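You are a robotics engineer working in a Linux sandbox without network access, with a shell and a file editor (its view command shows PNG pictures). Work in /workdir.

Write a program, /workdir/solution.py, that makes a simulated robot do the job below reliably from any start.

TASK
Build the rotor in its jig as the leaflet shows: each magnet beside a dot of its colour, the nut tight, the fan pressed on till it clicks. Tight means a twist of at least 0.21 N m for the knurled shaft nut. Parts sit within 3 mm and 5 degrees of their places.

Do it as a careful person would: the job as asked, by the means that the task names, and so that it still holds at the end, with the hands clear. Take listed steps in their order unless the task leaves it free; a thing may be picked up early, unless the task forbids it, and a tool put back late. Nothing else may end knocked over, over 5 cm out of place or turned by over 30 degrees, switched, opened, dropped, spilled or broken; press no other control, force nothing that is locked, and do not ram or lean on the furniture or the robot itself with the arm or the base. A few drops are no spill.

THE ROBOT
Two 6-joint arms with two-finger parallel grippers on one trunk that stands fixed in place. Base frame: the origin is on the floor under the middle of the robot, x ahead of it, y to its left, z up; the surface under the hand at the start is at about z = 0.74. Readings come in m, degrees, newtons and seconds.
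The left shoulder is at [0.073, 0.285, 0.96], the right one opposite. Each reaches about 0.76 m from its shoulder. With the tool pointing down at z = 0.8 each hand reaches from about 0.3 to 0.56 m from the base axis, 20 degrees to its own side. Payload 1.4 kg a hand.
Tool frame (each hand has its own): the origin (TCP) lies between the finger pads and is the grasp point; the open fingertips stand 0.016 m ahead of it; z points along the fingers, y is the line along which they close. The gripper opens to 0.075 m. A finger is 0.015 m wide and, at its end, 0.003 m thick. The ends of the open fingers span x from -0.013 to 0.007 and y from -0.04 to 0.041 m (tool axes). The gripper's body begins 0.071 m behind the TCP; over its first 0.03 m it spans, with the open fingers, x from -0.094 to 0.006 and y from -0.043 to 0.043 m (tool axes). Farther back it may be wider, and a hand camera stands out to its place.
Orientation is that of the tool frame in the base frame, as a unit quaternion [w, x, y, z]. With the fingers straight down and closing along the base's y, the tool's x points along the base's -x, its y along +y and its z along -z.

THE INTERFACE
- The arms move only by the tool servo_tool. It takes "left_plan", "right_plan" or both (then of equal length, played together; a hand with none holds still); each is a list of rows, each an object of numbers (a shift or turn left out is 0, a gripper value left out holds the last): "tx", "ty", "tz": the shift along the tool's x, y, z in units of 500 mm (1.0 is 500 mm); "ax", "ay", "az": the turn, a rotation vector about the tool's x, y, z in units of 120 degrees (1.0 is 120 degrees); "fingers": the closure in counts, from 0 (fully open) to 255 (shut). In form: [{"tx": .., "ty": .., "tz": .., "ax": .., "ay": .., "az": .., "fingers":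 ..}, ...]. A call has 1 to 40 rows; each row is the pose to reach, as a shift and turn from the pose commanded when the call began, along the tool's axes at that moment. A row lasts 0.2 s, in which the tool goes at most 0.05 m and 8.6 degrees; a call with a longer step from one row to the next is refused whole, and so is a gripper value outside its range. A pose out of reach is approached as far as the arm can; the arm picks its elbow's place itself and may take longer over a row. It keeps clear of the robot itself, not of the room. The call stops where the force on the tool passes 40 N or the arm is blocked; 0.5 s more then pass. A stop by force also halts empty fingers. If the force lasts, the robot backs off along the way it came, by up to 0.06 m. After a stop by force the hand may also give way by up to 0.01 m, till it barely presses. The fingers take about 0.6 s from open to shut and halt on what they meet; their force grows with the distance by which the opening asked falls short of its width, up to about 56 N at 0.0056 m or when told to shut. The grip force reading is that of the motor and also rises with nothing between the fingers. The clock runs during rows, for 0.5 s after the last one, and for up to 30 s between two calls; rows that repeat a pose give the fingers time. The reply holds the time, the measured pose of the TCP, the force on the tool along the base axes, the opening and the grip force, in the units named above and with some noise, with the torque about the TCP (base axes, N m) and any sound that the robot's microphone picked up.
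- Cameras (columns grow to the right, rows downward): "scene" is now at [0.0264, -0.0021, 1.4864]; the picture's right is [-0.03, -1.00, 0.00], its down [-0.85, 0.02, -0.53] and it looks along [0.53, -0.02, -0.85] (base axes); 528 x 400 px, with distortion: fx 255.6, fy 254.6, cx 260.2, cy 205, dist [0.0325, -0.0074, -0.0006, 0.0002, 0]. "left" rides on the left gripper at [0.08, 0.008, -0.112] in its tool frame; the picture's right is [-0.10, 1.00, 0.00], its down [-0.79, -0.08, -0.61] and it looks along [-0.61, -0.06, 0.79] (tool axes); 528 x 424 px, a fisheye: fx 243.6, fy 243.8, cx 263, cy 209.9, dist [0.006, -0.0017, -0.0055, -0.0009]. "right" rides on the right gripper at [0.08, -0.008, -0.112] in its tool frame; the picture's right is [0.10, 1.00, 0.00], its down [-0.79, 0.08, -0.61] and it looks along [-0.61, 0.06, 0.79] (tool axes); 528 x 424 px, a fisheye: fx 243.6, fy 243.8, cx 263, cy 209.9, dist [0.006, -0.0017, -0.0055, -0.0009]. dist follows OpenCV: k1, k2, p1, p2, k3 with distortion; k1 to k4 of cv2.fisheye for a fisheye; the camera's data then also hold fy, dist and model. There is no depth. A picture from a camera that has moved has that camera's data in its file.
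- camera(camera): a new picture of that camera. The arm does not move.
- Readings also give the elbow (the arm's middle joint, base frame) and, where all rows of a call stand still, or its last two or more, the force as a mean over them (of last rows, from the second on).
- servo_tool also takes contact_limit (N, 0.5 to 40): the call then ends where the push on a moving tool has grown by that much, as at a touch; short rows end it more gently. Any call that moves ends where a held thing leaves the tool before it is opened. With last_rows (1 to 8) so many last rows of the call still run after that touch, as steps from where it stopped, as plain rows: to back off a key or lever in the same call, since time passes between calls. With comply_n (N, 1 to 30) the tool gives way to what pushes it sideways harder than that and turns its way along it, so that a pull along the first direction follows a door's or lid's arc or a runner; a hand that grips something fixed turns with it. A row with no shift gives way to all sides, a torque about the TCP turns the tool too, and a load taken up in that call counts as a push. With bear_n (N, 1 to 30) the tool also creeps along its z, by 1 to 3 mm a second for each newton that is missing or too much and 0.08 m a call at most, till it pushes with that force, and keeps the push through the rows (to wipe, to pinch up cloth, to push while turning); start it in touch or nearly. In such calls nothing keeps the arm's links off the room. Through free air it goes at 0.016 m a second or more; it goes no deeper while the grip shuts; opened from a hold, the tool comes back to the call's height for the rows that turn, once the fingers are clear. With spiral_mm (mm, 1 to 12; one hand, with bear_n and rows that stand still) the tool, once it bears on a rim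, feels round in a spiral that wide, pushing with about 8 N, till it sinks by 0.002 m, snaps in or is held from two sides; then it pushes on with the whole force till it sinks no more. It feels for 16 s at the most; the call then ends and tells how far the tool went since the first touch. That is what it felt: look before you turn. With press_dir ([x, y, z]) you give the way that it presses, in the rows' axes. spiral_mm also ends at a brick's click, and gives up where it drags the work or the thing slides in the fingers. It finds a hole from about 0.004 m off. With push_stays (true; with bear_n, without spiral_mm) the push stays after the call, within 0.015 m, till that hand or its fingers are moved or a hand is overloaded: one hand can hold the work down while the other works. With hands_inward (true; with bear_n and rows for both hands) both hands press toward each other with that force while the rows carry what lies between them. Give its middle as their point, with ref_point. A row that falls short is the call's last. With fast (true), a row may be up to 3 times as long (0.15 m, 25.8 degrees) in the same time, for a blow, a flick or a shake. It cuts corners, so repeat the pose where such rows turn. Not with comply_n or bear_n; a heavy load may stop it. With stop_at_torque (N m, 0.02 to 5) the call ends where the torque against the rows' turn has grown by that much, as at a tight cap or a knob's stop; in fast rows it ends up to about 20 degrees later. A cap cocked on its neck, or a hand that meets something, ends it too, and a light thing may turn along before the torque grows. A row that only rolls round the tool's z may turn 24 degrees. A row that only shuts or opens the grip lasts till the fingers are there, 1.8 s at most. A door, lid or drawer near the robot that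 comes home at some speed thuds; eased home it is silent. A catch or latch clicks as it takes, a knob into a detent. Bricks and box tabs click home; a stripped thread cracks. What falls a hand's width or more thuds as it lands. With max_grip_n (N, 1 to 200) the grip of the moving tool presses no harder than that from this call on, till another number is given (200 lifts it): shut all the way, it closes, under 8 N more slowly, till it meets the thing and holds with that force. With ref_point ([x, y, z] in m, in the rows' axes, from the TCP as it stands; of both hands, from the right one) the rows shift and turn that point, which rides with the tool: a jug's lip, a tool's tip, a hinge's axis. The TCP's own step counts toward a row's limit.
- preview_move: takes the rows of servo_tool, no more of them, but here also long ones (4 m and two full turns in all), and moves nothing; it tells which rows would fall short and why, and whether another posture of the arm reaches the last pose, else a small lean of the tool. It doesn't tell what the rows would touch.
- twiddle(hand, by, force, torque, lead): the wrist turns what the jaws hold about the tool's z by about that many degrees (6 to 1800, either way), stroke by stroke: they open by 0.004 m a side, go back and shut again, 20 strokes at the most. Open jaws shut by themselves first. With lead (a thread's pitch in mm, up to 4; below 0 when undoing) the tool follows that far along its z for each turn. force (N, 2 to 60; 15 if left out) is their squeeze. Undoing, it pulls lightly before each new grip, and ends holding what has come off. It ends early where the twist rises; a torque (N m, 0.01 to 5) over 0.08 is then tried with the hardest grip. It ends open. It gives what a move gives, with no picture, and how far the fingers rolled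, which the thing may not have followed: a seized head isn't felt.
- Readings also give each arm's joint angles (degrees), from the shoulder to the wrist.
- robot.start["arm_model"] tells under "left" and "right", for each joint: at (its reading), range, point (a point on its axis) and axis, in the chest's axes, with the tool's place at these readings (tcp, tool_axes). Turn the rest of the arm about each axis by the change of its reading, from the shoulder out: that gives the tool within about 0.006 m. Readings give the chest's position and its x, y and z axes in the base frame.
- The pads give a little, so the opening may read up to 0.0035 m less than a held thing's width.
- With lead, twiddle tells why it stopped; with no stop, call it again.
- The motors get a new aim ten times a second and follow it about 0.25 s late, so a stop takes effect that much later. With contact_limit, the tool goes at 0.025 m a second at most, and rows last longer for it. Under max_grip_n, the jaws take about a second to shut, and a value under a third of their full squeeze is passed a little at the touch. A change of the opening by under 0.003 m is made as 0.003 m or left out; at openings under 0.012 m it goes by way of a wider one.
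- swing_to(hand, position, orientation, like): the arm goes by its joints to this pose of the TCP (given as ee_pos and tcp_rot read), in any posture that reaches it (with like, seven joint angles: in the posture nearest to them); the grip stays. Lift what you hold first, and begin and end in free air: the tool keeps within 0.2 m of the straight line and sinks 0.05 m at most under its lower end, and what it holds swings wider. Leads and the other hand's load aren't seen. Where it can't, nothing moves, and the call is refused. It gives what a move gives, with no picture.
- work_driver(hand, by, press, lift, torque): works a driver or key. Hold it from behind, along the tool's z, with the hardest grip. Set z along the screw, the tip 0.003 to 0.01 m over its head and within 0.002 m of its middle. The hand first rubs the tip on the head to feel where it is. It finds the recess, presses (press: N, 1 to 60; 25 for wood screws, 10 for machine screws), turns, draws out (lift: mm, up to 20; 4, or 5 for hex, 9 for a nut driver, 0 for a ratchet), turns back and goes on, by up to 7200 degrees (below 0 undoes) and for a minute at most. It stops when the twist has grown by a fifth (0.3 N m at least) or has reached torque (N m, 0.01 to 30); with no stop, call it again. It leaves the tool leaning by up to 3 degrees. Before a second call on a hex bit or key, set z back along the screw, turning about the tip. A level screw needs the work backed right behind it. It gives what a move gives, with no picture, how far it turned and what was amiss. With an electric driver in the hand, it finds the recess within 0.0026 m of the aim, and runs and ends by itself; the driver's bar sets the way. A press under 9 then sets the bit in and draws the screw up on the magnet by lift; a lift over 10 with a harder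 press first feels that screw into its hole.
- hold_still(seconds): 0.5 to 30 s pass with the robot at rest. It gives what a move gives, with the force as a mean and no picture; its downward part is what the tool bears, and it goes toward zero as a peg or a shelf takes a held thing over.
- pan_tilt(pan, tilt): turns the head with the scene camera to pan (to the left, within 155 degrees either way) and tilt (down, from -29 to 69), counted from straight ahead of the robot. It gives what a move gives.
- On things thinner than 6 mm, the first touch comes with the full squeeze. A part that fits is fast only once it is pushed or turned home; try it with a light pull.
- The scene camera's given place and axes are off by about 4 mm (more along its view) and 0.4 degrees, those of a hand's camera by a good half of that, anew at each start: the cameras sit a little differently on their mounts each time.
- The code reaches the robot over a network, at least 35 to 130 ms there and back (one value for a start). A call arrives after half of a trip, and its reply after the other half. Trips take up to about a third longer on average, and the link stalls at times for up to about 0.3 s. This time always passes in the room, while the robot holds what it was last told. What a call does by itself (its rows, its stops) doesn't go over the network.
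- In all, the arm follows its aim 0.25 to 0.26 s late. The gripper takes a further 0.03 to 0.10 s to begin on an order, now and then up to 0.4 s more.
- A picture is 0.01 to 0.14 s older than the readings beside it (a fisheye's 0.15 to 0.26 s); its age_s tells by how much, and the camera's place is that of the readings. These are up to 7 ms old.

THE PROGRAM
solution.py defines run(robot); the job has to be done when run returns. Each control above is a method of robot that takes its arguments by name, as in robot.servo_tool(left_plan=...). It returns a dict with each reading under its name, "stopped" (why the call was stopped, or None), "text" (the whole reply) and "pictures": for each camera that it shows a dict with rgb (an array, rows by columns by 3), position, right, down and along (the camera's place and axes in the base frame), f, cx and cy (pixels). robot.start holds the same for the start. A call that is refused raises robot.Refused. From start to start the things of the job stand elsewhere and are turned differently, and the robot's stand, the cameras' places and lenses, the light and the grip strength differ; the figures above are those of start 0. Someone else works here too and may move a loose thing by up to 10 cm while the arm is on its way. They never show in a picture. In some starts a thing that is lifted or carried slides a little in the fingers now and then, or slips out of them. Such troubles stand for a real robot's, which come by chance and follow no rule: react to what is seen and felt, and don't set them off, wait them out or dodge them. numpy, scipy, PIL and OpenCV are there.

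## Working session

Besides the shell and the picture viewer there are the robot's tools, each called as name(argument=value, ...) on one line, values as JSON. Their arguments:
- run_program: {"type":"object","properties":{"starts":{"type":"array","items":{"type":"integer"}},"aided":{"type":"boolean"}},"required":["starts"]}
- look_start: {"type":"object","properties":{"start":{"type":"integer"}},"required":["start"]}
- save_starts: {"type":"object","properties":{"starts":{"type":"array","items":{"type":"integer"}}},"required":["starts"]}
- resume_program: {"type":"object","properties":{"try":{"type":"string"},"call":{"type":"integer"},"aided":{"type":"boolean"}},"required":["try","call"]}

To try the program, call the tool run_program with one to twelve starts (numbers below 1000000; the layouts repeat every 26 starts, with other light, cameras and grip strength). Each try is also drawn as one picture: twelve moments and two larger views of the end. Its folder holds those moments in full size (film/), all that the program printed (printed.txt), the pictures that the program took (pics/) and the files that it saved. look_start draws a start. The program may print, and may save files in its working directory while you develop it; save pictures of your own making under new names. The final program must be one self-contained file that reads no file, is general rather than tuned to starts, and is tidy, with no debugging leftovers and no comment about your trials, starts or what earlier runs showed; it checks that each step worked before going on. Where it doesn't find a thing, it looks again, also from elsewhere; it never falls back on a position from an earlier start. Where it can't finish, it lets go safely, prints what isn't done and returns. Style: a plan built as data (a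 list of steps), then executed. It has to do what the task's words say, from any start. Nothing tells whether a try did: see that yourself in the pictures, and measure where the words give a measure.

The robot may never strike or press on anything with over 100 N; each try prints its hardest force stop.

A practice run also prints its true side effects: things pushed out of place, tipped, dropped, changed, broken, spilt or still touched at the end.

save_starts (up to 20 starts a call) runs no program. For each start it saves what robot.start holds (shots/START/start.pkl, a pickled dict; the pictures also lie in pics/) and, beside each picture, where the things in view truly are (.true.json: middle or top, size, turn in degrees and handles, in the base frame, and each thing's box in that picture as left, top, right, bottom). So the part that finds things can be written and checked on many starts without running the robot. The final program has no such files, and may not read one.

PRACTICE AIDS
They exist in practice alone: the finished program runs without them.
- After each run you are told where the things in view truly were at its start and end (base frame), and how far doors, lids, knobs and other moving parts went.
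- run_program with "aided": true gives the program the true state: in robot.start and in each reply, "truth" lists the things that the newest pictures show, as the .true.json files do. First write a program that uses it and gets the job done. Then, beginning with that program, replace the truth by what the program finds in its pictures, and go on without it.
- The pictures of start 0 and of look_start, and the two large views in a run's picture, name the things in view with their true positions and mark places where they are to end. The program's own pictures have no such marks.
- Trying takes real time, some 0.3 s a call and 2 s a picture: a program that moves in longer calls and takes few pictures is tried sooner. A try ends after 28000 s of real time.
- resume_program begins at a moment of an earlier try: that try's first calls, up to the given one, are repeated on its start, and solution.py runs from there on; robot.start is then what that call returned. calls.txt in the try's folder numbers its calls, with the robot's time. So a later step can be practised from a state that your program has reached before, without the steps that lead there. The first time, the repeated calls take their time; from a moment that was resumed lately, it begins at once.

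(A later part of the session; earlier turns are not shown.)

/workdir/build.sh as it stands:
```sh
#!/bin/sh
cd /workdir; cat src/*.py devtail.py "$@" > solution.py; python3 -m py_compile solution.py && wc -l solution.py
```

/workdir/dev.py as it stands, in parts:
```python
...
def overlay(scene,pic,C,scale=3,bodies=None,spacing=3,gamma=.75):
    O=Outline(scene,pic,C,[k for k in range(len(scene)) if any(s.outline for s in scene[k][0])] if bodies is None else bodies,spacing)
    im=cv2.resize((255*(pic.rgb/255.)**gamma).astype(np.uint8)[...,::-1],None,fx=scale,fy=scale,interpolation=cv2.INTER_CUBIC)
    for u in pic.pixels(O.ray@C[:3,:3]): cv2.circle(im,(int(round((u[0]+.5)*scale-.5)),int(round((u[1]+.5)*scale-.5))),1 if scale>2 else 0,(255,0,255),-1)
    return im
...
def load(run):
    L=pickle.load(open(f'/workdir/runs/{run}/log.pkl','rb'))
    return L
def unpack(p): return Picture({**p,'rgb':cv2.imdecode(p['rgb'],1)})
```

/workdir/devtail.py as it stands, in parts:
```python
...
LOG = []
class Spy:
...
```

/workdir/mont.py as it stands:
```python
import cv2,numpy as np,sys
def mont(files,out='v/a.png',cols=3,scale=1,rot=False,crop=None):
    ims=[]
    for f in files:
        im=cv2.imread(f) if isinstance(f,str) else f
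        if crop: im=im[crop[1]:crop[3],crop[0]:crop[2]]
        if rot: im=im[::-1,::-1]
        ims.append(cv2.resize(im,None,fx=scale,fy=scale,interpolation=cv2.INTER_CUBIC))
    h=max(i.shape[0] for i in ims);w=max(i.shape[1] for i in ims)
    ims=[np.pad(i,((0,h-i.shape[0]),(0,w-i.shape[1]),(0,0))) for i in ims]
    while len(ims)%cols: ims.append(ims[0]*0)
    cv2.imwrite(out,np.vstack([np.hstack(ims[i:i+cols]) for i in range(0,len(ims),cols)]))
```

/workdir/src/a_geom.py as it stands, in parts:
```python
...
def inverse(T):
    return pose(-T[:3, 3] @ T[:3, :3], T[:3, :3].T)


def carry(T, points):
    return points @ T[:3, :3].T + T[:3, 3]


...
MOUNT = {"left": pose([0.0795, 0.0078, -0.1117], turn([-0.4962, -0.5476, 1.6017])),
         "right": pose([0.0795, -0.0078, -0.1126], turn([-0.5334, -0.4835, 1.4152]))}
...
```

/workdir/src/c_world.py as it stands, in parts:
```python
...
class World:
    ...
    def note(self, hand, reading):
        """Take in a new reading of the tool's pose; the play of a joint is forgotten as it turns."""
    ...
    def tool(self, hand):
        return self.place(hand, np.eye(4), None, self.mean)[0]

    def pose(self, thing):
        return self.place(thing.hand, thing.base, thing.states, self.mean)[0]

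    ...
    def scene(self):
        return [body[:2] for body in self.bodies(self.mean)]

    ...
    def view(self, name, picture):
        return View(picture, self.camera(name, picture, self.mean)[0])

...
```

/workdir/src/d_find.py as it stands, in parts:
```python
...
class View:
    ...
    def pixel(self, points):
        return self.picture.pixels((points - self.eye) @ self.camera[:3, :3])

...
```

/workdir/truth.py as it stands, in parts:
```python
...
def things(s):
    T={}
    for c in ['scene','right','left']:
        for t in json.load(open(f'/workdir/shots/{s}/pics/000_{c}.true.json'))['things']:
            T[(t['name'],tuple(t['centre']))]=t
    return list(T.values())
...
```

```bash
cd /workdir && cat src/f_plan.py src/g_job.py devtail.py x2.py dev.py
```

```text
# ---------------------------------------------------------------- choosing grips and ways

Grip = namedtuple("Grip", "tips width room force")
GRIPS = {   # height of the fingertips on the part, its width there, extra opening, squeeze in N
    "shaft": Grip(76 * MM, 12 * MM, 24 * MM, 45),
    "core": Grip(12 * MM, 56 * MM, 19 * MM, 50),
    "ring": Grip(5.5 * MM, 28 * MM, 18 * MM, 35),
    "nut": Grip(2.5 * MM, 28 * MM, 18 * MM, 30),
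    "fan": Grip(2.5 * MM, 54 * MM, 18 * MM, 15),
    "edges": Grip(20 * MM, 16 * MM, 12 * MM, 35),
    "faces": Grip(20 * MM, 5 * MM, 14 * MM, 35),
}
Hold = namedtuple("Hold", "cost hand grip tool")   # tool: the tool's pose in the part's axes
PAD, TIP = np.array([0, 0, 9 * MM]), np.array([5.9 * MM, 0, 15.6 * MM])
PITCHES = DEG * np.arange(10, 51, 2.5)
PARKED = {hand: pose([0.22, 0.5 * SIDE[hand], 0.98], pointing(45 * DEG * SIDE[hand], 10 * DEG)) for hand in HANDS}


def cloud(shapes, step):
    return np.vstack([shape.edges(np.ones(3), step)[:, :3] for shape in shapes])


FINGER_CLOUD = {side: np.vstack([cloud(FINGERS[side][:3], 4 * MM), cloud(FINGERS[side][3:], 11 * MM)])
                for side in FINGERS}
BODY_CLOUD = cloud(PALM + CAMERA_ARM, 12 * MM)


def finger_cloud(width):
    return np.vstack([points + [0, side * width / 2, 0] for side, points in FINGER_CLOUD.items()])


def distances(points, scene, far=25 * MM):
    """How near a cloud of points comes to each body of a scene."""
    out = np.full(len(scene), far)
    low, high = points.min(0), points.max(0)
    for k, (shapes, T) in enumerate(scene):
        for shape in shapes:
            middle = carry(T, shape.middle)
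            if np.linalg.norm(middle - np.clip(middle, low, high)) < shape.bound + far:
                out[k] = min(out[k], shape.distance((points - T[:3, 3]) @ T[:3, :3]).min())
    return out


def gripping(grip, heading, pitch):
    """The tool's pose in the axes of an upright part that it grips."""
    R = pointing(heading, pitch)
    return pose(np.r_[-(R @ PAD)[:2], grip.tips - (R @ TIP)[2]], R)


def strain(hand, T):
    """The cost of working at the arm's limits."""
    ease = ease_of_reach(hand, T)
    return np.where(ease > 4, 60 / np.maximum(ease, 4) - 1.5, np.inf).clip(0)


def crowding(T, width, scene):
    """The cost of the hand's nearness to things."""
    body = carry(T, BODY_CLOUD)
    room = np.r_[distances(carry(T, finger_cloud(width)), scene), distances(body, scene) - 3 * MM,
                 body[:, 2].min() - TABLE]
    return np.inf if room.min() < 0.5 * MM else 12 * np.exp(-room / (3 * MM)).sum()


def best_hold(ends, grips, scene, hands=HANDS):
    """The easiest hold on a part that serves at each of ends, given as (pose, rise from it, share of the opening).

    grips lists (grip, headings in the part's axes)."""
    options = []
    for grip, headings in grips:
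        tools = np.array([gripping(grip, heading, pitch) for heading in headings for pitch in PITCHES])
        for hand in hands:
            cost = np.tile(((PITCHES / DEG - 25) / 15) ** 2, len(headings))
            for T, rise, _ in ends:
                cost = cost + np.maximum(strain(hand, T @ tools), strain(hand, shifted(T @ tools, UP * rise)))
            options += [Hold(c, hand, grip, tool) for c, tool in zip(cost, tools) if c < np.inf]
    best = Hold(np.inf, None, None, None)
    for hold in sorted(options, key=lambda option: option.cost):
        cost = hold.cost
        for T, _, share in ends:
            if cost < best.cost:
                cost += crowding(T @ hold.tool, hold.grip.width + share * hold.grip.room, scene)
        best = min(best, hold._replace(cost=cost), key=lambda option: option.cost)
    return best


def between(hand, start, goal, step, angle):
    """Poses from start, left out, to goal, along a straight line of the joints."""
    q0, q1 = joints_for(hand, start)[0], joints_for(hand, goal)[0]
    poses = np.array([forward(hand, q0 + (q1 - q0) * share)[0] for share in np.linspace(0, 1, 7)])
    legs = np.array([gap(a, b) for a, b in zip(poses, poses[1:])])
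    count = 6 * max(np.linalg.norm(legs[:, :3], axis=1).max() / step, np.linalg.norm(legs[:, 3:], axis=1).max() / angle)
    return [forward(hand, q0 + (q1 - q0) * share)[0] for share in np.linspace(0, 1, int(count) + 2)[1:]]


def lifted(hand, T, height):
    """T raised to a height, and drawn toward the shoulder as far as the arm needs for it."""
    back = unit((SHOULDER[hand] - T[:3, 3]) * [1, 1, 0])
    choices = [shifted(T, UP * max(height - T[2, 3], 0) + back * far) for far in np.arange(0, 0.15, 0.01)]
    return max(choices, key=lambda choice: min(ease_of_reach(hand, choice), 12))


def route(hand, start, goal, points, scene):
    """The corners of a low way for the hand's cloud of points that keeps clear of a scene."""
    def room(T):
        cloud_there = carry(T, points)
        return min(distances(cloud_there, scene).min(), cloud_there[:, 2].min() - TABLE)

    def tightness(corners):
        worst = 0.0
        for a, b in zip([start] + corners, corners):
            for T in between(hand, a, b, 12 * MM, 5 * DEG):
                needed = min(own + 0.25 * np.linalg.norm(T[:3, 3] - end[:3, 3]) for end, own in ends)
                worst = max(worst, min(needed, 22 * MM) - room(T))
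        return worst

    ends = [(T, min(room(T), 8 * MM) - 2 * MM) for T in (start, goal)]
    ways = [[goal]] + [[lifted(hand, T, height) for T in (start, goal) if T[2, 3] < height] + [goal]
                       for height in np.arange(0.82, 1.05, 0.03)]
    tried = []
    for corners in ways:
        tried.append((tightness(corners), corners))
        if tried[-1][0] <= 0:
            break
    return min(tried, key=lambda way: way[0])[1]


# ---------------------------------------------------------------- the work

ANY_HEADING = DEG * np.arange(-180, 180, 5)
RESTING = spread(1, 1, 0.1, 0.1, 0.1, 2)


class Trouble(Exception):
    """A step didn't go as it should."""


def level_axes(tool):
    """A level pose at the finger pads, with y along the line on which they close."""
    return upright(*carry(tool, PAD), np.arctan2(-tool[0, 1], tool[1, 1]))


def backed(tool, far):
    return shifted(tool, far * unit(UP * 0.4 - tool[:3, 2]))


class Job:
    def __init__(self, robot):
        self.rig = Rig(robot)
        self.world, self.arms = self.rig.world, self.rig.arms
        self.part, self.magnets, self.dots = {}, [], []

    # ---- seeing

    def look(self, camera, **options):
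        self.picture = self.rig.picture(camera)
        return self.world.observe(camera, self.picture, **options)

    def park(self, *hands):
        for hand in hands:
            if np.linalg.norm(gap(self.arms[hand].tool, PARKED[hand])[:3]) > 40 * MM:
                self.arms[hand].travel(PARKED[hand])

    def survey(self):
        """Find everything with the head's camera, then learn each arm's errors from its own camera."""
        for arm in self.arms.values():
            arm.line(shifted(arm.tool, UP * max(0.97 - arm.tool[2, 3], 0)), 30 * MM)
        self.park(*HANDS)
        self.rig.call("pan_tilt", pan=0, tilt=55)
        picture = self.rig.picture("scene")
        view = self.world.view("scene", picture)
        self.world.add("leaflet", view.leaflet(), RESTING)
        for kinds in (("holder", "jig", "stand"), ("fan", "core", "shaft", "ring", "nut")):
            view.blank(self.world.standing())
            for kind, (likeness, T) in view.find(kinds).items():
                self.part[kind] = self.world.add(kind, T, spread(15, 15, 0.1, 0.1, 0.1, 3))
                self.part[kind].shapes = LOOKS[kind][0]
        self.world.observe("scene", picture)
        for hand, arm in self.arms.items():
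            arm.travel(pose([0.36, 0.16 * SIDE[hand], 0.97], pointing(-15 * DEG * SIDE[hand], 10 * DEG)))
            self.look(hand, fingers=True)
            arm.travel(pose([0.48, 0.12 * SIDE[hand], 0.93], pointing(-30 * DEG * SIDE[hand], 25 * DEG)))
            self.look(hand, fingers=True)
            self.park(hand)

    def inspect(self, thing, slant=0.0):
        """Look down at a thing from near by; gives the view."""
        centre = self.world.pose(thing)[:3, 3]
        hand = min(HANDS, key=lambda h: np.linalg.norm(centre - SHOULDER[h]))
        out = centre - SHOULDER[hand]
        R = pointing(np.arctan2(out[1], out[0]) + slant, 15 * DEG)
        self.park(*set(HANDS) - {hand})
        self.arms[hand].travel(lifted(hand, pose(centre - R @ [0.04, 0, 0], R), 0.9))
        if self.look(hand).get(thing, 0) < FAIR_SHARE:
            raise Trouble(f"the {thing.kind} isn't where it was")
        return self.world.view(hand, self.picture)

    def read_mark(self, thing):
        """Find how a shaft or core is turned, from its white mark."""
        shapes = core_shapes(["purple"] * 6) if thing.kind == "core" else SHAPES["shaft"]
        yaws = DEG * np.arange(-180, 180, 4)
        for slant in (0, 50 * DEG, -50 * DEG):
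            view, at = self.inspect(thing, slant), self.world.pose(thing)[:3, 3]
            misfit = view.choose([[(shapes, upright(*at, yaw))] for yaw in yaws], view.window(shapes, pose(at), 0))
            best = yaws[misfit.argmin()]
            rival = misfit[np.abs(wrap(yaws - best)) > 14 * DEG].min()
            if rival - misfit.min() > 0.1 * (np.median(misfit) - misfit.min()) + 1:
                break
        T = upright(*at, best)
        if thing.kind == "core":
            dots = carry(T, np.array([[*polar(DOT_RADIUS, angle), 32] for angle in SLOTS]) * MM)
            self.dots = ["red" if redness > 0 else "blue" for redness in view.redness(dots)]
            shapes = core_shapes(self.dots)
        thing.shapes = shapes
        self.world.put(thing, T, spread(0.7, 0.7, 0.1, 0.1, 0.1, 3))

    def read_magnets(self):
        holder = self.part["holder"]
        view = self.inspect(holder)
        holder.shapes = SHAPES["holder"]
        for x, y in POCKETS:
            T = self.world.pose(holder) @ upright(x * MM, y * MM, POCKET_FLOOR, np.pi / 2)
            redness = np.median(view.redness(carry(T, np.outer([20, 24, 28], UP) * MM)))
            self.magnets.append(self.world.add("red" if redness > 0 else "blue", T, spread(0.7, 0.7, 0.1, 0.7, 0.7, 2)))

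    # ---- handling

    def pick(self, thing, hold):
        arm = self.arms[hold.hand]
        self.park(*set(HANDS) - {hold.hand})
        arm.grip(hold.grip.width + hold.grip.room)
        arm.travel(backed(self.world.pose(thing) @ hold.tool, 55 * MM))
        if self.look(arm.hand).get(thing, 0) < FAIR_SHARE:
            raise Trouble(f"the {thing.kind} isn't where it was")
        arm.line(shifted(self.world.pose(thing) @ hold.tool, UP * 4 * MM))
        self.look(arm.hand)
        arm.settle(self.world.pose(thing) @ hold.tool, PAD, (1 * MM, 1 * MM, 0.8 * DEG))
        self.look(arm.hand)
        arm.grip(0, hold.grip.force)
        if abs(arm.width - hold.grip.width + 1.5 * MM) > 3 * MM:
            raise Trouble(f"the grip missed the {thing.kind}")
        self.attach(arm, thing)
        arm.line(shifted(arm.tool, UP * 20 * MM), 6 * MM)

    def attach(self, arm, thing):
        """The closing fingers centre a part and square it to their pads."""
        tool, T = arm.tool, self.world.pose(thing)
        across, pads = tool[:3, 1], level_axes(tool)
        height = pads[2, 3] - T[2, 3]
        middle, up = carry(T, UP * height), unit(T[:3, 2] - across * (T[:3, 2] @ across))
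        front = T[:3, 0]
        if thing in self.magnets:
            front = max((across, -across, np.cross(across, up), np.cross(up, across)), key=lambda way: way @ front)
        front = unit(front - up * (front @ up))
        T = pose(middle - across * ((middle - tool[:3, 3]) @ across) - up * height, np.c_[front, np.cross(up, front), up])
        self.world.put(thing, T, spread(0.6, 0.3, 0.6, 0.4, 1.5, 0.5 if thing in self.magnets else 2), arm.hand, pads)
        arm.held = thing

    def tool_for(self, arm, T):
        return T @ inverse(arm.held.base)

    def line_up(self, arm, target, point, within):
        """Look and correct till a point of the held part is at its place in the pose that target() gives."""
        for _ in range(4):
            self.look(arm.hand)
            before = arm.tool
            there = arm.settle(self.tool_for(arm, target()), carry(arm.held.base, point), within)
            if there and np.linalg.norm(gap(before, arm.tool)[:3]) < 1.5 * MM:
                break

    def seat(self, height, radius=0.0, angle=0.0):
        """The pose of a place in the jig."""
        return self.world.pose(self.part["jig"]) @ upright(*polar(radius, angle), height, angle)


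# ======== development harness (not part of the final program)
import pickle, traceback, os
np.set_printoptions(linewidth=200, precision=2, suppress=True)
def mmdeg(v): return np.asarray(v) * [1e3, 1e3, 1e3, 1 / DEG, 1 / DEG, 1 / DEG]
LOG = []
class Spy:
    def __init__(self, robot): self._r = robot; self.start = robot.start; self.Refused = robot.Refused; self.n = 0
    def __getattr__(self, name):
        def f(**k):
            r = getattr(self._r, name)(**k); self.n += 1
            e = {a: b for a, b in r.items() if a != 'pictures'}
            if r.get('pictures'):
                e['pictures'] = {c: {**p, 'rgb': cv2.imencode('.png', p['rgb'], [cv2.IMWRITE_PNG_COMPRESSION, 1])[1]} for c, p in r['pictures'].items()}
            LOG.append(('call', self.n, name, k, e))
            return r
        return f
def dump():
    pickle.dump(LOG, open('log.pkl', 'wb'))
import copy
RIG = [None]
def now(): return RIG[0].robot.n
def desc(T):
    return '(%.1f %.1f %.1f) tilt %.1f,%.1f yaw %.1f' % (*(T[:3, 3] - [0, 0, TABLE]) * 1e3, T[0, 2] / DEG, T[1, 2] / DEG, yaw_of(T) / DEG)
def wrapm(cls, name, post):
    f = getattr(cls, name)
    def g(self, *a, **k):
        pre = (now() if RIG[0] else 0)
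        r = f(self, *a, **k); post(self, r, pre, *a, **k); return r
    setattr(cls, name, g)
_obs = World.observe
def observe(self, name, picture, **k):
    before = pickle.dumps(self); t = time.process_time()
    r = _obs(self, name, picture, **k)
    LOG.append(('obs', now(), name, k, before, pickle.dumps(self)))
    old = pickle.loads(before)
    if name != 'scene': old.note(name, picture.told @ inverse(MOUNT[name]))
    print(' #%d look %s %.1fs' % (now(), name, time.process_time() - t), mmdeg(gap(old.tool(name), self.tool(name))) if name != 'scene' else '',
          ' '.join(f'{k.kind[:2]}{int(v*100)}' for k, v in r.items()),
          *['held %s %s' % (t.kind, mmdeg(gap(old.pose(o), old.tool(t.hand) @ t.base))) for t, o in zip(self.things, old.things) if t.hand])
    return r
World.observe = observe
_settle = Arm.settle
def settle(self, goal, point, within, **k):
    n = now(); r = _settle(self, goal, point, within, **k)
    print(' #%d settle %d calls' % (now(), now() - n), r, (carry(goal, point) - carry(self.tool, point)) * 1e3, gap(self.tool, goal)[3:] / DEG); return r
Arm.settle = settle
def post_send(self, r, n, aims, width=None, **k):
    h = self.hand; extra = [l for l in r['text'].split('\n') if not l.startswith(('time:', 'left_', 'right_', 'chest', 'head pan'))]
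    if r['stopped'] or extra or k:
        print(' #%d send' % now(), h[0], {a: (np.round(b, 2) if a != 'press_dir' else 1) for a, b in k.items()}, 't', r['time'], 'F', r[h + '_force'], 'M', r[h + '_torque'], 'w %.1f' % (r[h + '_width'] * 1e3), 'g', r[h + '_gripper_force'], r['stopped'], extra)
wrapm(Arm, 'send', post_send)
def mark(job, tag=''):
    robot = job.rig.robot; job.rig.robot = None; pic = job.__dict__.pop('picture', None)
    LOG.append(('mark', robot.n, tag, pickle.dumps(job))); job.rig.robot = robot; job.picture = pic
    print('== mark', tag, 'at call', robot.n, 't', job.rig.state['time'])
def begin(robot, run=None, tag=None):
    robot = Spy(robot); LOG.append(('start', {k: v for k, v in robot.start.items() if k != 'pictures'}))
    if run:
        class U(pickle.Unpickler):
            def find_class(self, m, n): return globals()[n] if n in ('Job', 'Rig', 'World', 'Arm', 'Thing', 'Drum', 'Block', 'Hold', 'Grip') else super().find_class(m, n)
        import io
        e = [e for e in pickle.load(open(f'/workdir/runs/{run}/log.pkl', 'rb')) if e[0] == 'mark' and e[2] == tag][-1]
        job = U(io.BytesIO(e[3])).load(); job.rig.robot = robot; robot.n = e[1]; job.rig.take(robot.start)
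    else: job = Job(robot)
    RIG[0] = job.rig
    return job
import sys, types
if __name__ not in sys.modules or not hasattr(sys.modules[__name__], 'World'):
    _m = types.ModuleType('sol'); _m.__dict__.update(globals()); sys.modules['sol'] = _m
    for _c in (Job, Rig, World, Arm, Thing, Drum, Block, Hold, Grip): _c.__module__ = 'sol'
def truth_of(job, *names):
    for t in job.rig.state.get('truth') or []:
        if any(n in t['name'] for n in names): print('   TRUTH', t['name'], t['centre'], 'yaw', t['yaw'], 'tilt', t['tilt'], t['foot_top_z'])
def down(arm): return (arm.tool[:3,:3].T@-UP).tolist()
def run(robot):
    job=begin(robot);w=job.world
    try:
        job.survey();job.read_magnets();job.read_mark(job.part['core']);job.read_mark(job.part['shaft'])
        for t in w.things: print(t.kind,desc(t.base))
        print(job.dots);mark(job,'survey')
        sh=job.part['shaft']
        hold=best_hold([(w.pose(sh),.01,1),(job.seat(5.5*MM),.04,1)],[(GRIPS['shaft'],ANY_HEADING)],w.standing(sh));print(hold[:3])
        job.pick(sh,hold);arm=job.arms[hold.hand];job.look(arm.hand);mark(job,'picked')
        arm.travel(job.tool_for(arm,job.seat(52*MM)))
        job.line_up(arm,lambda:job.seat(41*MM),np.zeros(3),(.6*MM,1.5*MM,.7*DEG));mark(job,'hover')
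        print(desc(inverse(job.seat(-TABLE))@w.pose(sh)))
        arm.send([arm.aim],bear_n=6,spiral_mm=4,press_dir=down(arm));job.look(arm.hand)
        print(desc(inverse(job.seat(-TABLE))@w.pose(sh)))
    except Exception: traceback.print_exc()
    dump()
import os
os.environ['OMP_NUM_THREADS']=os.environ['OPENBLAS_NUM_THREADS']='1'
import glob,pickle
for f in sorted(glob.glob('/workdir/src/*.py')): exec(compile(open(f).read(),f,'exec'))
from mont import mont
np.set_printoptions(linewidth=200,precision=2,suppress=True)
def overlay(scene,pic,C,scale=3,bodies=None,spacing=3,gamma=.75):
    O=Outline(scene,pic,C,[k for k in range(len(scene)) if any(s.outline for s in scene[k][0])] if bodies is None else bodies,spacing)
    im=cv2.resize((255*(pic.rgb/255.)**gamma).astype(np.uint8)[...,::-1],None,fx=scale,fy=scale,interpolation=cv2.INTER_CUBIC)
    for u in pic.pixels(O.ray@C[:3,:3]): cv2.circle(im,(int(round((u[0]+.5)*scale-.5)),int(round((u[1]+.5)*scale-.5))),1 if scale>2 else 0,(255,0,255),-1)
    return im
def start(s): return pickle.load(open(f'/workdir/shots/{s}/start.pkl','rb'))
def readpose(st,h):
    q=st[h+'_tcp_rot'];return pose(st[h+'_ee_pos'],Rotation.from_quat(q[1:]+q[:1]).as_matrix())
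KIND={'collared shaft':'shaft','slotted core':'core','brass end ring':'ring','knurled shaft nut':'nut','cooling fan':'fan','magnet holder':'holder','shaft holder':'stand','red magnet':'red','blue magnet':'blue'}
def truthposes(T):
    out=[]
    for t in T:
        k=KIND.get(t['name'])
        if k: out.append((k,upright(*t['centre'][:2],t['foot_top_z'][0],(t['yaw']+(0 if k=='holder' else 90))*DEG)))
    return out
STAND={6:(.655,.19),10:(.605,.24),14:(.555,.14)}
def layout(s):
    import truth
    L=truthposes(truth.things(s%26))
    if not any(k=='stand' for k,T in L): L.append(('stand',upright(*STAND[s%26],TABLE)))
    S=[T for k,T in L if k=='stand'][0]
    return [('jig',upright(S[0,3]-.07,S[1,3]-.14,TABLE))]+L
def mmdeg(v): return np.asarray(v)*[1e3,1e3,1e3,1/DEG,1/DEG,1/DEG]
def show(w,name,pic,scale=3,**k):
    im=overlay(w.scene(),pic,w.camera(name,pic,w.mean)[0],scale,**k)
    return im if name=='scene' else im[::-1,::-1]
def load(run):
    L=pickle.load(open(f'/workdir/runs/{run}/log.pkl','rb'))
    return L
def unpack(p): return Picture({**p,'rgb':cv2.imdecode(p['rgb'],1)})
```

```bash
cd /workdir && sed -i 's/return min(distances(cloud_there, scene).min(), cloud_there/return min(distances(cloud_there, scene).min(initial=25 * MM), cloud_there/' src/f_plan.py && sed -i "s/if not l.startswith(('time:', 'left_', 'right_', 'chest', 'head pan'))\]/if not l.startswith(('time:', 'left_', 'right_', 'chest', 'head pan', 'left joints allow', 'right joints allow'))]/" devtail.py && grep -n "joints allow" devtail.py; grep -n "initial" src/f_plan.py; ./build.sh x2.py; cat runs/010_start9/printed.txt | head -20
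```

```text
50:    h = self.hand; extra = [l for l in r['text'].split('\n') if not l.startswith(('time:', 'left_', 'right_', 'chest', 'head pan', 'left joints allow', 'right joints allow'))]
108:        return min(distances(cloud_there, scene).min(initial=25 * MM), cloud_there[:, 2].min() - TABLE)
1227 solution.py
 #1 send l {} t 0.8 F [1.8, -2.0, 0.3] M [-0.01, -0.01, 0.01] w 75.1 g 0.0 None ["left joints allow a turn about the tool's z of: [160.0, -80.0]"]
 #2 send r {} t 1.5 F [0.0, 1.1, 0.1] M [0.0, 0.01, -0.03] w 75.1 g 0.0 None ["right joints allow a turn about the tool's z of: [170.0, -80.0]"]
Traceback (most recent call last):
  File "solution.py", line 1215, in run
    job.survey();job.read_magnets();job.read_mark(job.part['core']);job.read_mark(job.part['shaft'])
    ~~~~~~~~~~^^
  File "solution.py", line 1030, in survey
    self.park(*HANDS)
    ~~~~~~~~~^^^^^^^^
  File "solution.py", line 1024, in park
    self.arms[hand].travel(PARKED[hand])
    ~~~~~~~~~~~~~~~~~~~~~~^^^^^^^^^^^^^^
  File "solution.py", line 845, in travel
    for corner in route(self.hand, self.tool, goal, points, self.world.standing()):
                  ~~~~~^^^^^^^^^^^^^^^^^^^^^^^^^^^^^^^^^^^^^^^^^^^^^^^^^^^^^^^^^^^
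  File "solution.py", line 979, in route
    ends = [(T, min(room(T), 8 * MM) - 2 * MM) for T in (start, goal)]
                    ~~~~^^^
  File "solution.py", line 969, in room
    return min(distances(cloud_there, scene).min(), cloud_there[:, 2].min() - TABLE)
```

run_program(starts=[9])

```text
start 9: the program ran to its end; ended at 7 s after 6 calls; force stops 0; side effects: none; picture: runs/011_start9/film.png
truly, at the start (base frame, m): collared shaft middle [0.519, 0.345, 0.797], turned -77.0 degrees; slotted core middle [0.424, 0.107, 0.756], turned -126.0 degrees; brass end ring middle [0.643, 0.009, 0.747], turned -53.0 degrees; red magnet middle [0.394, -0.132, 0.761], turned -84.0 degrees; blue magnet middle [0.399, -0.179, 0.761], turned -84.0 degrees; red magnet middle [0.404, -0.225, 0.761], turned -84.0 degrees; blue magnet middle [0.442, -0.127, 0.761], turned -84.0 degrees; red magnet middle [0.447, -0.174, 0.761], turned -84.0 degrees; blue magnet middle [0.452, -0.22, 0.761], turned -84.0 degrees; knurled shaft nut middle [0.51, -0.173, 0.746], turned -123.0 degrees; cooling fan middle [0.57, -0.314, 0.747], turned 54.0 degrees; shaft holder middle [0.605, 0.14, 0.754], turned -90.0 degrees; magnet holder middle [0.423, -0.176, 0.747], turned -84.0 degrees
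truly, at the end (base frame, m): collared shaft middle [0.519, 0.345, 0.797], turned -77.0 degrees; slotted core middle [0.424, 0.107, 0.756], turned -126.0 degrees; brass end ring middle [0.643, 0.009, 0.747], turned -53.0 degrees; red magnet middle [0.394, -0.132, 0.761], turned -84.0 degrees; blue magnet middle [0.399, -0.179, 0.761], turned -84.0 degrees; red magnet middle [0.404, -0.225, 0.761], turned -84.0 degrees; blue magnet middle [0.442, -0.127, 0.761], turned -84.0 degrees; red magnet middle [0.447, -0.174, 0.761], turned -84.0 degrees; blue magnet middle [0.452, -0.22, 0.761], turned -84.0 degrees; knurled shaft nut middle [0.51, -0.173, 0.746], turned -123.0 degrees; cooling fan middle [0.57, -0.314, 0.747], turned 54.0 degrees; magnet holder middle [0.423, -0.176, 0.747], turned -84.0 degrees
Traceback (most recent call last):
  File "solution.py", line 1215, in run
    job.survey();job.read_magnets();job.read_mark(job.part['core']);job.read_mark(job.part['shaft'])
    ~~~~~~~~~~^^
  File "solution.py", line 1040, in survey
    self.world.observe("scene", picture)
    ~~~~~~~~~~~~~~~~~~^^^^^^^^^^^^^^^^^^
  File "solution.py", line 1169, in observe
    before = pickle.dumps(self); t = time.process_time()
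_pickle.PicklingError: Can't pickle <class '<run_path>.World'>: import of module '<run_path>' failed
```

```bash
cd /workdir && python3 - <<'E'
s=open('devtail.py').read()
s=s.replace("if __name__ not in sys.modules or not hasattr(sys.modules[__name__], 'World'):","if True:")
s=s.replace("    robot = Spy(robot); LOG.append","    sys.modules['sol'] = _m\n    robot = Spy(robot); LOG.append")
open('devtail.py','w').write(s)
E
./build.sh x2.py
```

```text
1228 solution.py
```

run_program(starts=[9])

```text
start 9: the program ran to its end; ended at 90 s after 58 calls; force stops 0; side effects: mr shaft is still touched; picture: runs/012_start9/film.png
truly, at the start (base frame, m): collared shaft middle [0.519, 0.345, 0.797], turned -77.0 degrees; slotted core middle [0.424, 0.107, 0.756], turned -126.0 degrees; brass end ring middle [0.643, 0.009, 0.747], turned -53.0 degrees; red magnet middle [0.394, -0.132, 0.761], turned -84.0 degrees; blue magnet middle [0.399, -0.179, 0.761], turned -84.0 degrees; red magnet middle [0.404, -0.225, 0.761], turned -84.0 degrees; blue magnet middle [0.442, -0.127, 0.761], turned -84.0 degrees; red magnet middle [0.447, -0.174, 0.761], turned -84.0 degrees; blue magnet middle [0.452, -0.22, 0.761], turned -84.0 degrees; knurled shaft nut middle [0.51, -0.173, 0.746], turned -123.0 degrees; cooling fan middle [0.57, -0.314, 0.747], turned 54.0 degrees; shaft holder middle [0.605, 0.14, 0.754], turned -90.0 degrees; magnet holder middle [0.423, -0.176, 0.747], turned -84.0 degrees
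truly, at the end (base frame, m): collared shaft middle [0.536, -0.001, 0.819], turned -93.0 degrees; slotted core middle [0.424, 0.107, 0.756], turned -126.0 degrees; brass end ring middle [0.643, 0.009, 0.747], turned -53.0 degrees; red magnet middle [0.394, -0.132, 0.761], turned -84.0 degrees; blue magnet middle [0.399, -0.179, 0.761], turned -84.0 degrees; red magnet middle [0.404, -0.225, 0.761], turned -84.0 degrees; blue magnet middle [0.442, -0.127, 0.761], turned -84.0 degrees; red magnet middle [0.447, -0.174, 0.761], turned -84.0 degrees; blue magnet middle [0.452, -0.22, 0.761], turned -84.0 degrees; knurled shaft nut middle [0.51, -0.173, 0.746], turned -123.0 degrees; cooling fan middle [0.57, -0.314, 0.747], turned 54.0 degrees; shaft holder middle [0.605, 0.14, 0.754], turned -90.0 degrees; magnet holder middle [0.423, -0.176, 0.747], turned -84.0 degrees; leaflet middle [0.802, -0.08, 0.873], turned -91.0 degrees
 -36.0
shaft (520.3 339.7 0.0) tilt 0.0,0.0 yaw 12.0
ring (640.7 1.6 -0.0) tilt -0.0,0.0 yaw 0.0
nut (506.7 -178.2 -0.0) tilt -0.0,0.0 yaw -0.0
red (391.2 -135.0 5.0) tilt 0.1,-0.0 yaw 5.1
blue (395.9 -181.9 5.0) tilt 0.1,-0.1 yaw 6.0
red (400.3 -228.5 5.0) tilt 0.0,0.0 yaw 6.1
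blue (438.6 -130.2 5.0) tilt -0.2,0.0 yaw 5.6
red (443.2 -176.9 5.0) tilt -0.2,0.0 yaw 5.7
blue (448.2 -223.8 5.0) tilt 0.1,0.0 yaw 6.3
['red', 'blue', 'red', 'blue', 'red', 'blue']
== mark survey at call 33 t 58.8
(np.float64(0.5503038493123964), 'left', Grip(tips=0.076, width=0.012, room=0.024, force=45))
 #34 send l {'max_grip_n': np.int64(200)} t 60.7 F [0.7, 1.1, 1.1] M [-0.03, -0.04, -0.06] w 36.0 g 0.1 None []
 #36 look left 0.1s [-0.37 -1.64  1.11 -0.4   0.14  0.02] st82 co85 sh70
 #38 look left 0.1s [ 0.23  1.59  1.52 -0.12 -0.17  0.19] ji90 st74 co81 sh59 ri77
 #41 settle 3 calls True [ 0.12 -0.24  0.19] [-0.1   0.45 -0.13]
 #42 look left 0.1s [-0.03  0.17  0.02 -0.   -0.03  0.  ] ji91 st74 co83 sh60 ri79
 #43 send l {'max_grip_n': np.int64(45)} t 70.3 F [-2.6, -0.8, 0.5] M [0.0, -0.05, -0.03] w 11.0 g 38.5 None []
 #45 look left 0.1s [-0.55  0.12 -0.8  -0.01  0.16  0.09] ji89 st90 co87 sh53 held shaft [ 1.54 -2.15  0.76 -0.74 -0.37  1.26]
== mark picked at call 45 t 71.7
 #48 look left 0.2s [-1.02 -0.09 -3.1   0.38  0.19 -0.29] ho96 ji75 st95 fa94 sh63 ri95 nu96 re88 bl81 re92 bl80 re81 bl81 held shaft [-0.25  0.26 -0.07  0.46  0.39 -0.27]
 #53 settle 5 calls True [ 0.03  0.56 -0.58] [-0.05  0.05  0.11]
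 #54 look left 0.2s [ 0.35  0.95 -0.25  0.14 -0.01  0.11] ho98 ji74 st97 fa95 sh65 ri97 nu96 re88 bl93 re92 bl85 re84 bl81 held shaft [-0.09  0.07 -0.07  0.24  0.21 -0.14]
 #56 settle 2 calls True [ 0.35 -0.19  0.4 ] [-0.51 -0.23  0.26]
== mark hover at call 56 t 82.9
(-0.3 0.2 40.6) tilt 0.2,-0.5 yaw -0.3
 #57 send l {'bear_n': np.int64(6), 'spiral_mm': np.int64(4), 'press_dir': 1} t 89.0 F [-2.0, 0.7, 2.9] M [-0.03, -0.18, 0.04] w 11.0 g 37.7 stopped in row 1 (left hand): it sank and bears again, or is held from two sides; the commanded pose is now the measured one ['the left tool went since the first touch: [0.0007, -0.0013, -0.0164]', 'stopped in row 1 (left hand): it sank and bears again, or is held from two sides; the commanded pose is now the measured one']
 #58 look left 0.2s [-0.26 -0.16 -0.47  0.03  0.05 -0.03] ho94 ji75 st97 fa100 sh55 ri97 nu90 re88 bl88 re84 bl90 re83 bl69 held shaft [-0.03  0.16 -0.04  0.17  0.12 -0.09]
(1.8 -2.4 21.7) tilt -0.4,0.8 yaw -0.1
```

View /workdir/runs/012_start9/film.png

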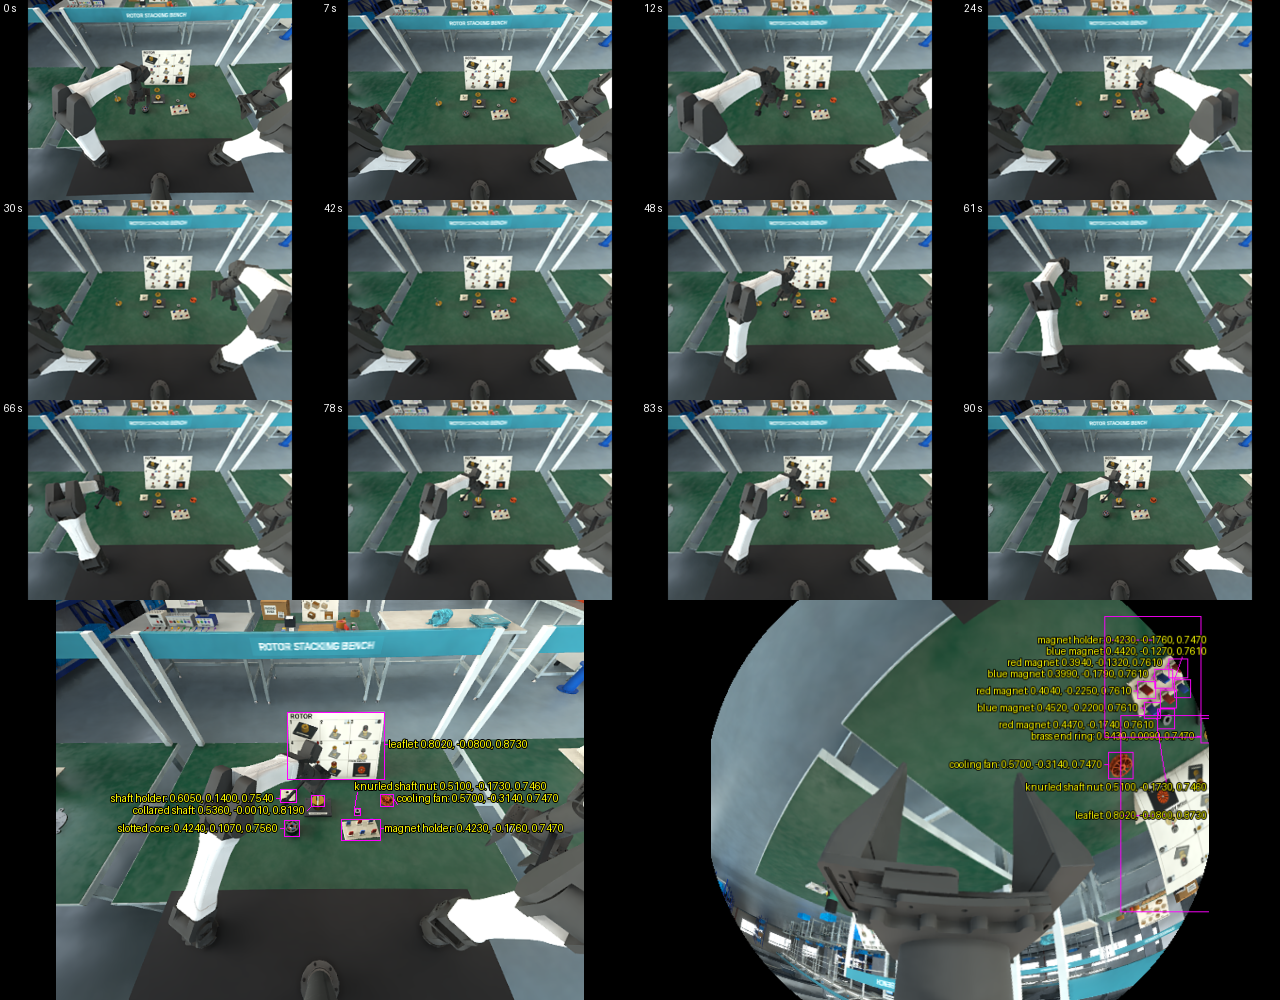

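```bash
cd /workdir && head -40 runs/012_start9/printed.txt; cat mont.py
```

```text
 #6 look scene 0.2s  ho92 ji87 st100 co75 sh90 ri54 nu100
 #8 look left 0.5s [ 3.12 -5.74 -1.67 -0.96  0.48  1.77] ji82 st100 co72 sh76
 #10 look left 0.3s [-1.44  3.85  2.08  0.09  0.16 -0.32] ho63 ji93 st98 co60 ri92 nu92
 #15 look right 0.6s [ 2.25 -7.38 -2.59 -3.22  0.81  1.67] ho80 ji89 fa94 co86 nu88
 #17 look right 0.3s [-4.2   0.63  2.4  -0.16  0.35 -0.26] ho74 ji89 st90 fa100 co88 ri84 nu100
 #22 look right 0.3s [-0.66  0.26  1.42  0.25 -0.05 -0.  ] ho66 ji90 st89 fa92 co85 ri84 nu94
 #27 look left 0.3s [ 0.85 -0.52 -0.64  0.03  0.05 -0.14] ho100 ji84 st95 co62 ri94 nu92 re68 bl93 re92 bl92 re92 bl73
 #29 look left 0.2s [-0.08 -0.01 -0.72 -0.06  0.09 -0.17] ji86 st100 co61 sh68 ri92 nu100
 #31 look left 0.3s [ 0.42  1.86 -0.72  0.21  0.06  0.51] ho96 ji89 st98 co62 ri94 nu92 re86 bl75 re76 bl93 re78 bl92
 #33 look left 0.1s [ 0.41  0.43  3.1  -0.32 -0.4   0.15] ji91 st97 sh82 ri97
leaflet (722.4 -85.0 0.0) tilt 0.0,0.0 yaw -0.1
holder (419.7 -180.5 0.0) tilt -0.0,0.0 yaw -84.5
jig (533.1 -5.8 0.0) tilt 0.1,0.0 yaw -0.4
stand (604.1 133.4 0.0) tilt -0.0,0.0 yaw -0.5
fan (566.0 -319.6 0.0) tilt -0.0,0.0 yaw -0.0
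core (423.3 101.7 -0.0) tilt 0.0,0.0 yaw -36.0
shaft (520.3 339.7 0.0) tilt 0.0,0.0 yaw 12.0
ring (640.7 1.6 -0.0) tilt -0.0,0.0 yaw 0.0
nut (506.7 -178.2 -0.0) tilt -0.0,0.0 yaw -0.0
red (391.2 -135.0 5.0) tilt 0.1,-0.0 yaw 5.1
blue (395.9 -181.9 5.0) tilt 0.1,-0.1 yaw 6.0
red (400.3 -228.5 5.0) tilt 0.0,0.0 yaw 6.1
blue (438.6 -130.2 5.0) tilt -0.2,0.0 yaw 5.6
red (443.2 -176.9 5.0) tilt -0.2,0.0 yaw 5.7
blue (448.2 -223.8 5.0) tilt 0.1,0.0 yaw 6.3
['red', 'blue', 'red', 'blue', 'red', 'blue']
== mark survey at call 33 t 58.8
(np.float64(0.5503038493123964), 'left', Grip(tips=0.076, width=0.012, room=0.024, force=45))
 #34 send l {'max_grip_n': np.int64(200)} t 60.7 F [0.7, 1.1, 1.1] M [-0.03, -0.04, -0.06] w 36.0 g 0.1 None []
 #36 look left 0.1s [-0.37 -1.64  1.11 -0.4   0.14  0.02] st82 co85 sh70
 #38 look left 0.1s [ 0.23  1.59  1.52 -0.12 -0.17  0.19] ji90 st74 co81 sh59 ri77
 #41 settle 3 calls True [ 0.12 -0.24  0.19] [-0.1   0.45 -0.13]
 #42 look left 0.1s [-0.03  0.17  0.02 -0.   -0.03  0.  ] ji91 st74 co83 sh60 ri79
 #43 send l {'max_grip_n': np.int64(45)} t 70.3 F [-2.6, -0.8, 0.5] M [0.0, -0.05, -0.03] w 11.0 g 38.5 None []
 #45 look left 0.1s [-0.55  0.12 -0.8  -0.01  0.16  0.09] ji89 st90 co87 sh53 held shaft [ 1.54 -2.15  0.76 -0.74 -0.37  1.26]
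== mark picked at call 45 t 71.7
 #48 look left 0.2s [-1.02 -0.09 -3.1   0.38  0.19 -0.29] ho96 ji75 st95 fa94 sh63 ri95 nu96 re88 bl81 re92 bl80 re81 bl81 held shaft [-0.25  0.26 -0.07  0.46  0.39 -0.27]
 #53 settle 5 calls True [ 0.03  0.56 -0.58] [-0.05  0.05  0.11]
 #54 look left 0.2s [ 0.35  0.95 -0.25  0.14 -0.01  0.11] ho98 ji74 st97 fa95 sh65 ri97 nu96 re88 bl93 re92 bl85 re84 bl81 held shaft [-0.09  0.07 -0.07  0.24  0.21 -0.14]
 #56 settle 2 calls True [ 0.35 -0.19  0.4 ] [-0.51 -0.23  0.26]
import cv2,numpy as np,sys
def mont(files,out='v/a.png',cols=3,scale=1,rot=False,crop=None):
    ims=[]
    for f in files:
        im=cv2.imread(f) if isinstance(f,str) else f
        if crop: im=im[crop[1]:crop[3],crop[0]:crop[2]]
        if rot: im=im[::-1,::-1]
        ims.append(cv2.resize(im,None,fx=scale,fy=scale,interpolation=cv2.INTER_CUBIC))
    h=max(i.shape[0] for i in ims);w=max(i.shape[1] for i in ims)
    ims=[np.pad(i,((0,h-i.shape[0]),(0,w-i.shape[1]),(0,0))) for i in ims]
    while len(ims)%cols: ims.append(ims[0]*0)
    cv2.imwrite(out,np.vstack([np.hstack(ims[i:i+cols]) for i in range(0,len(ims),cols)]))
```

```bash
cd /workdir && cat >> dev.py <<'E'
import sys,types,io
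class U(pickle.Unpickler):
    def find_class(self,m,n): return globals()[n] if m=='sol' else super().find_class(m,n)
def unp(b): return U(io.BytesIO(b)).load()
def looks(run):
    "yield (n,name,options,picture,before,after)"
    pic=None
    for e in load(run):
        if e[0]=='call' and e[4].get('pictures'): pic=e[4]['pictures']
        if e[0]=='obs': yield e[1],e[2],e[3],unpack(pic[e[2]]),e[4],e[5]
def findrun(r):
    return os.path.basename(sorted(glob.glob(f'/workdir/runs/{r}*'))[0])
E
cat > sv.py <<'E'
# sv.py run n,n,.. [half] [scale] [raw|before|both] [focus kind]
from dev import *
run=findrun(sys.argv[1]);ns=[int(a) for a in sys.argv[2].split(',')]
half=int(sys.argv[3]) if len(sys.argv)>3 else 100;scale=int(sys.argv[4]) if len(sys.argv)>4 else 3
mode=sys.argv[5] if len(sys.argv)>5 else 'after';focus=sys.argv[6] if len(sys.argv)>6 else None
ims=[]
for n,name,k,pic,b,a in looks(run):
    if n not in ns: continue
    w=unp(b if mode=='before' else a)
    if name!='scene': w.note(name,pic.told@inverse(MOUNT[name]))
    v=w.view(name,pic)
    p=carry(w.pose([t for t in w.things if t.kind==focus][0]),np.array([0,0,.02])) if focus else carry(w.tool(name),np.array([0.01,0,.03])) if name!='scene' else w.things[2].base[:3,3]
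    u=v.pixel(p)
    for m in (['raw','after'] if mode=='both' else [mode]):
        im=overlay(w.scene(),pic,v.camera,scale,bodies=[] if m=='raw' else None)
        im=cv2.getRectSubPix(im,(2*half*scale,2*half*scale),(int(u[0]*scale),int(u[1]*scale)))
        im=np.ascontiguousarray(im if name=='scene' else im[::-1,::-1]);cv2.putText(im,str(n),(5,20),0,.7,(0,255,255),2);ims.append(im)
mont(ims,'v/a.png',cols=min(len(ims),max(1,1500//(2*half*scale))))
E
python3 sv.py 012 42,45,54,58 115 3
```

```text
(no output)
```

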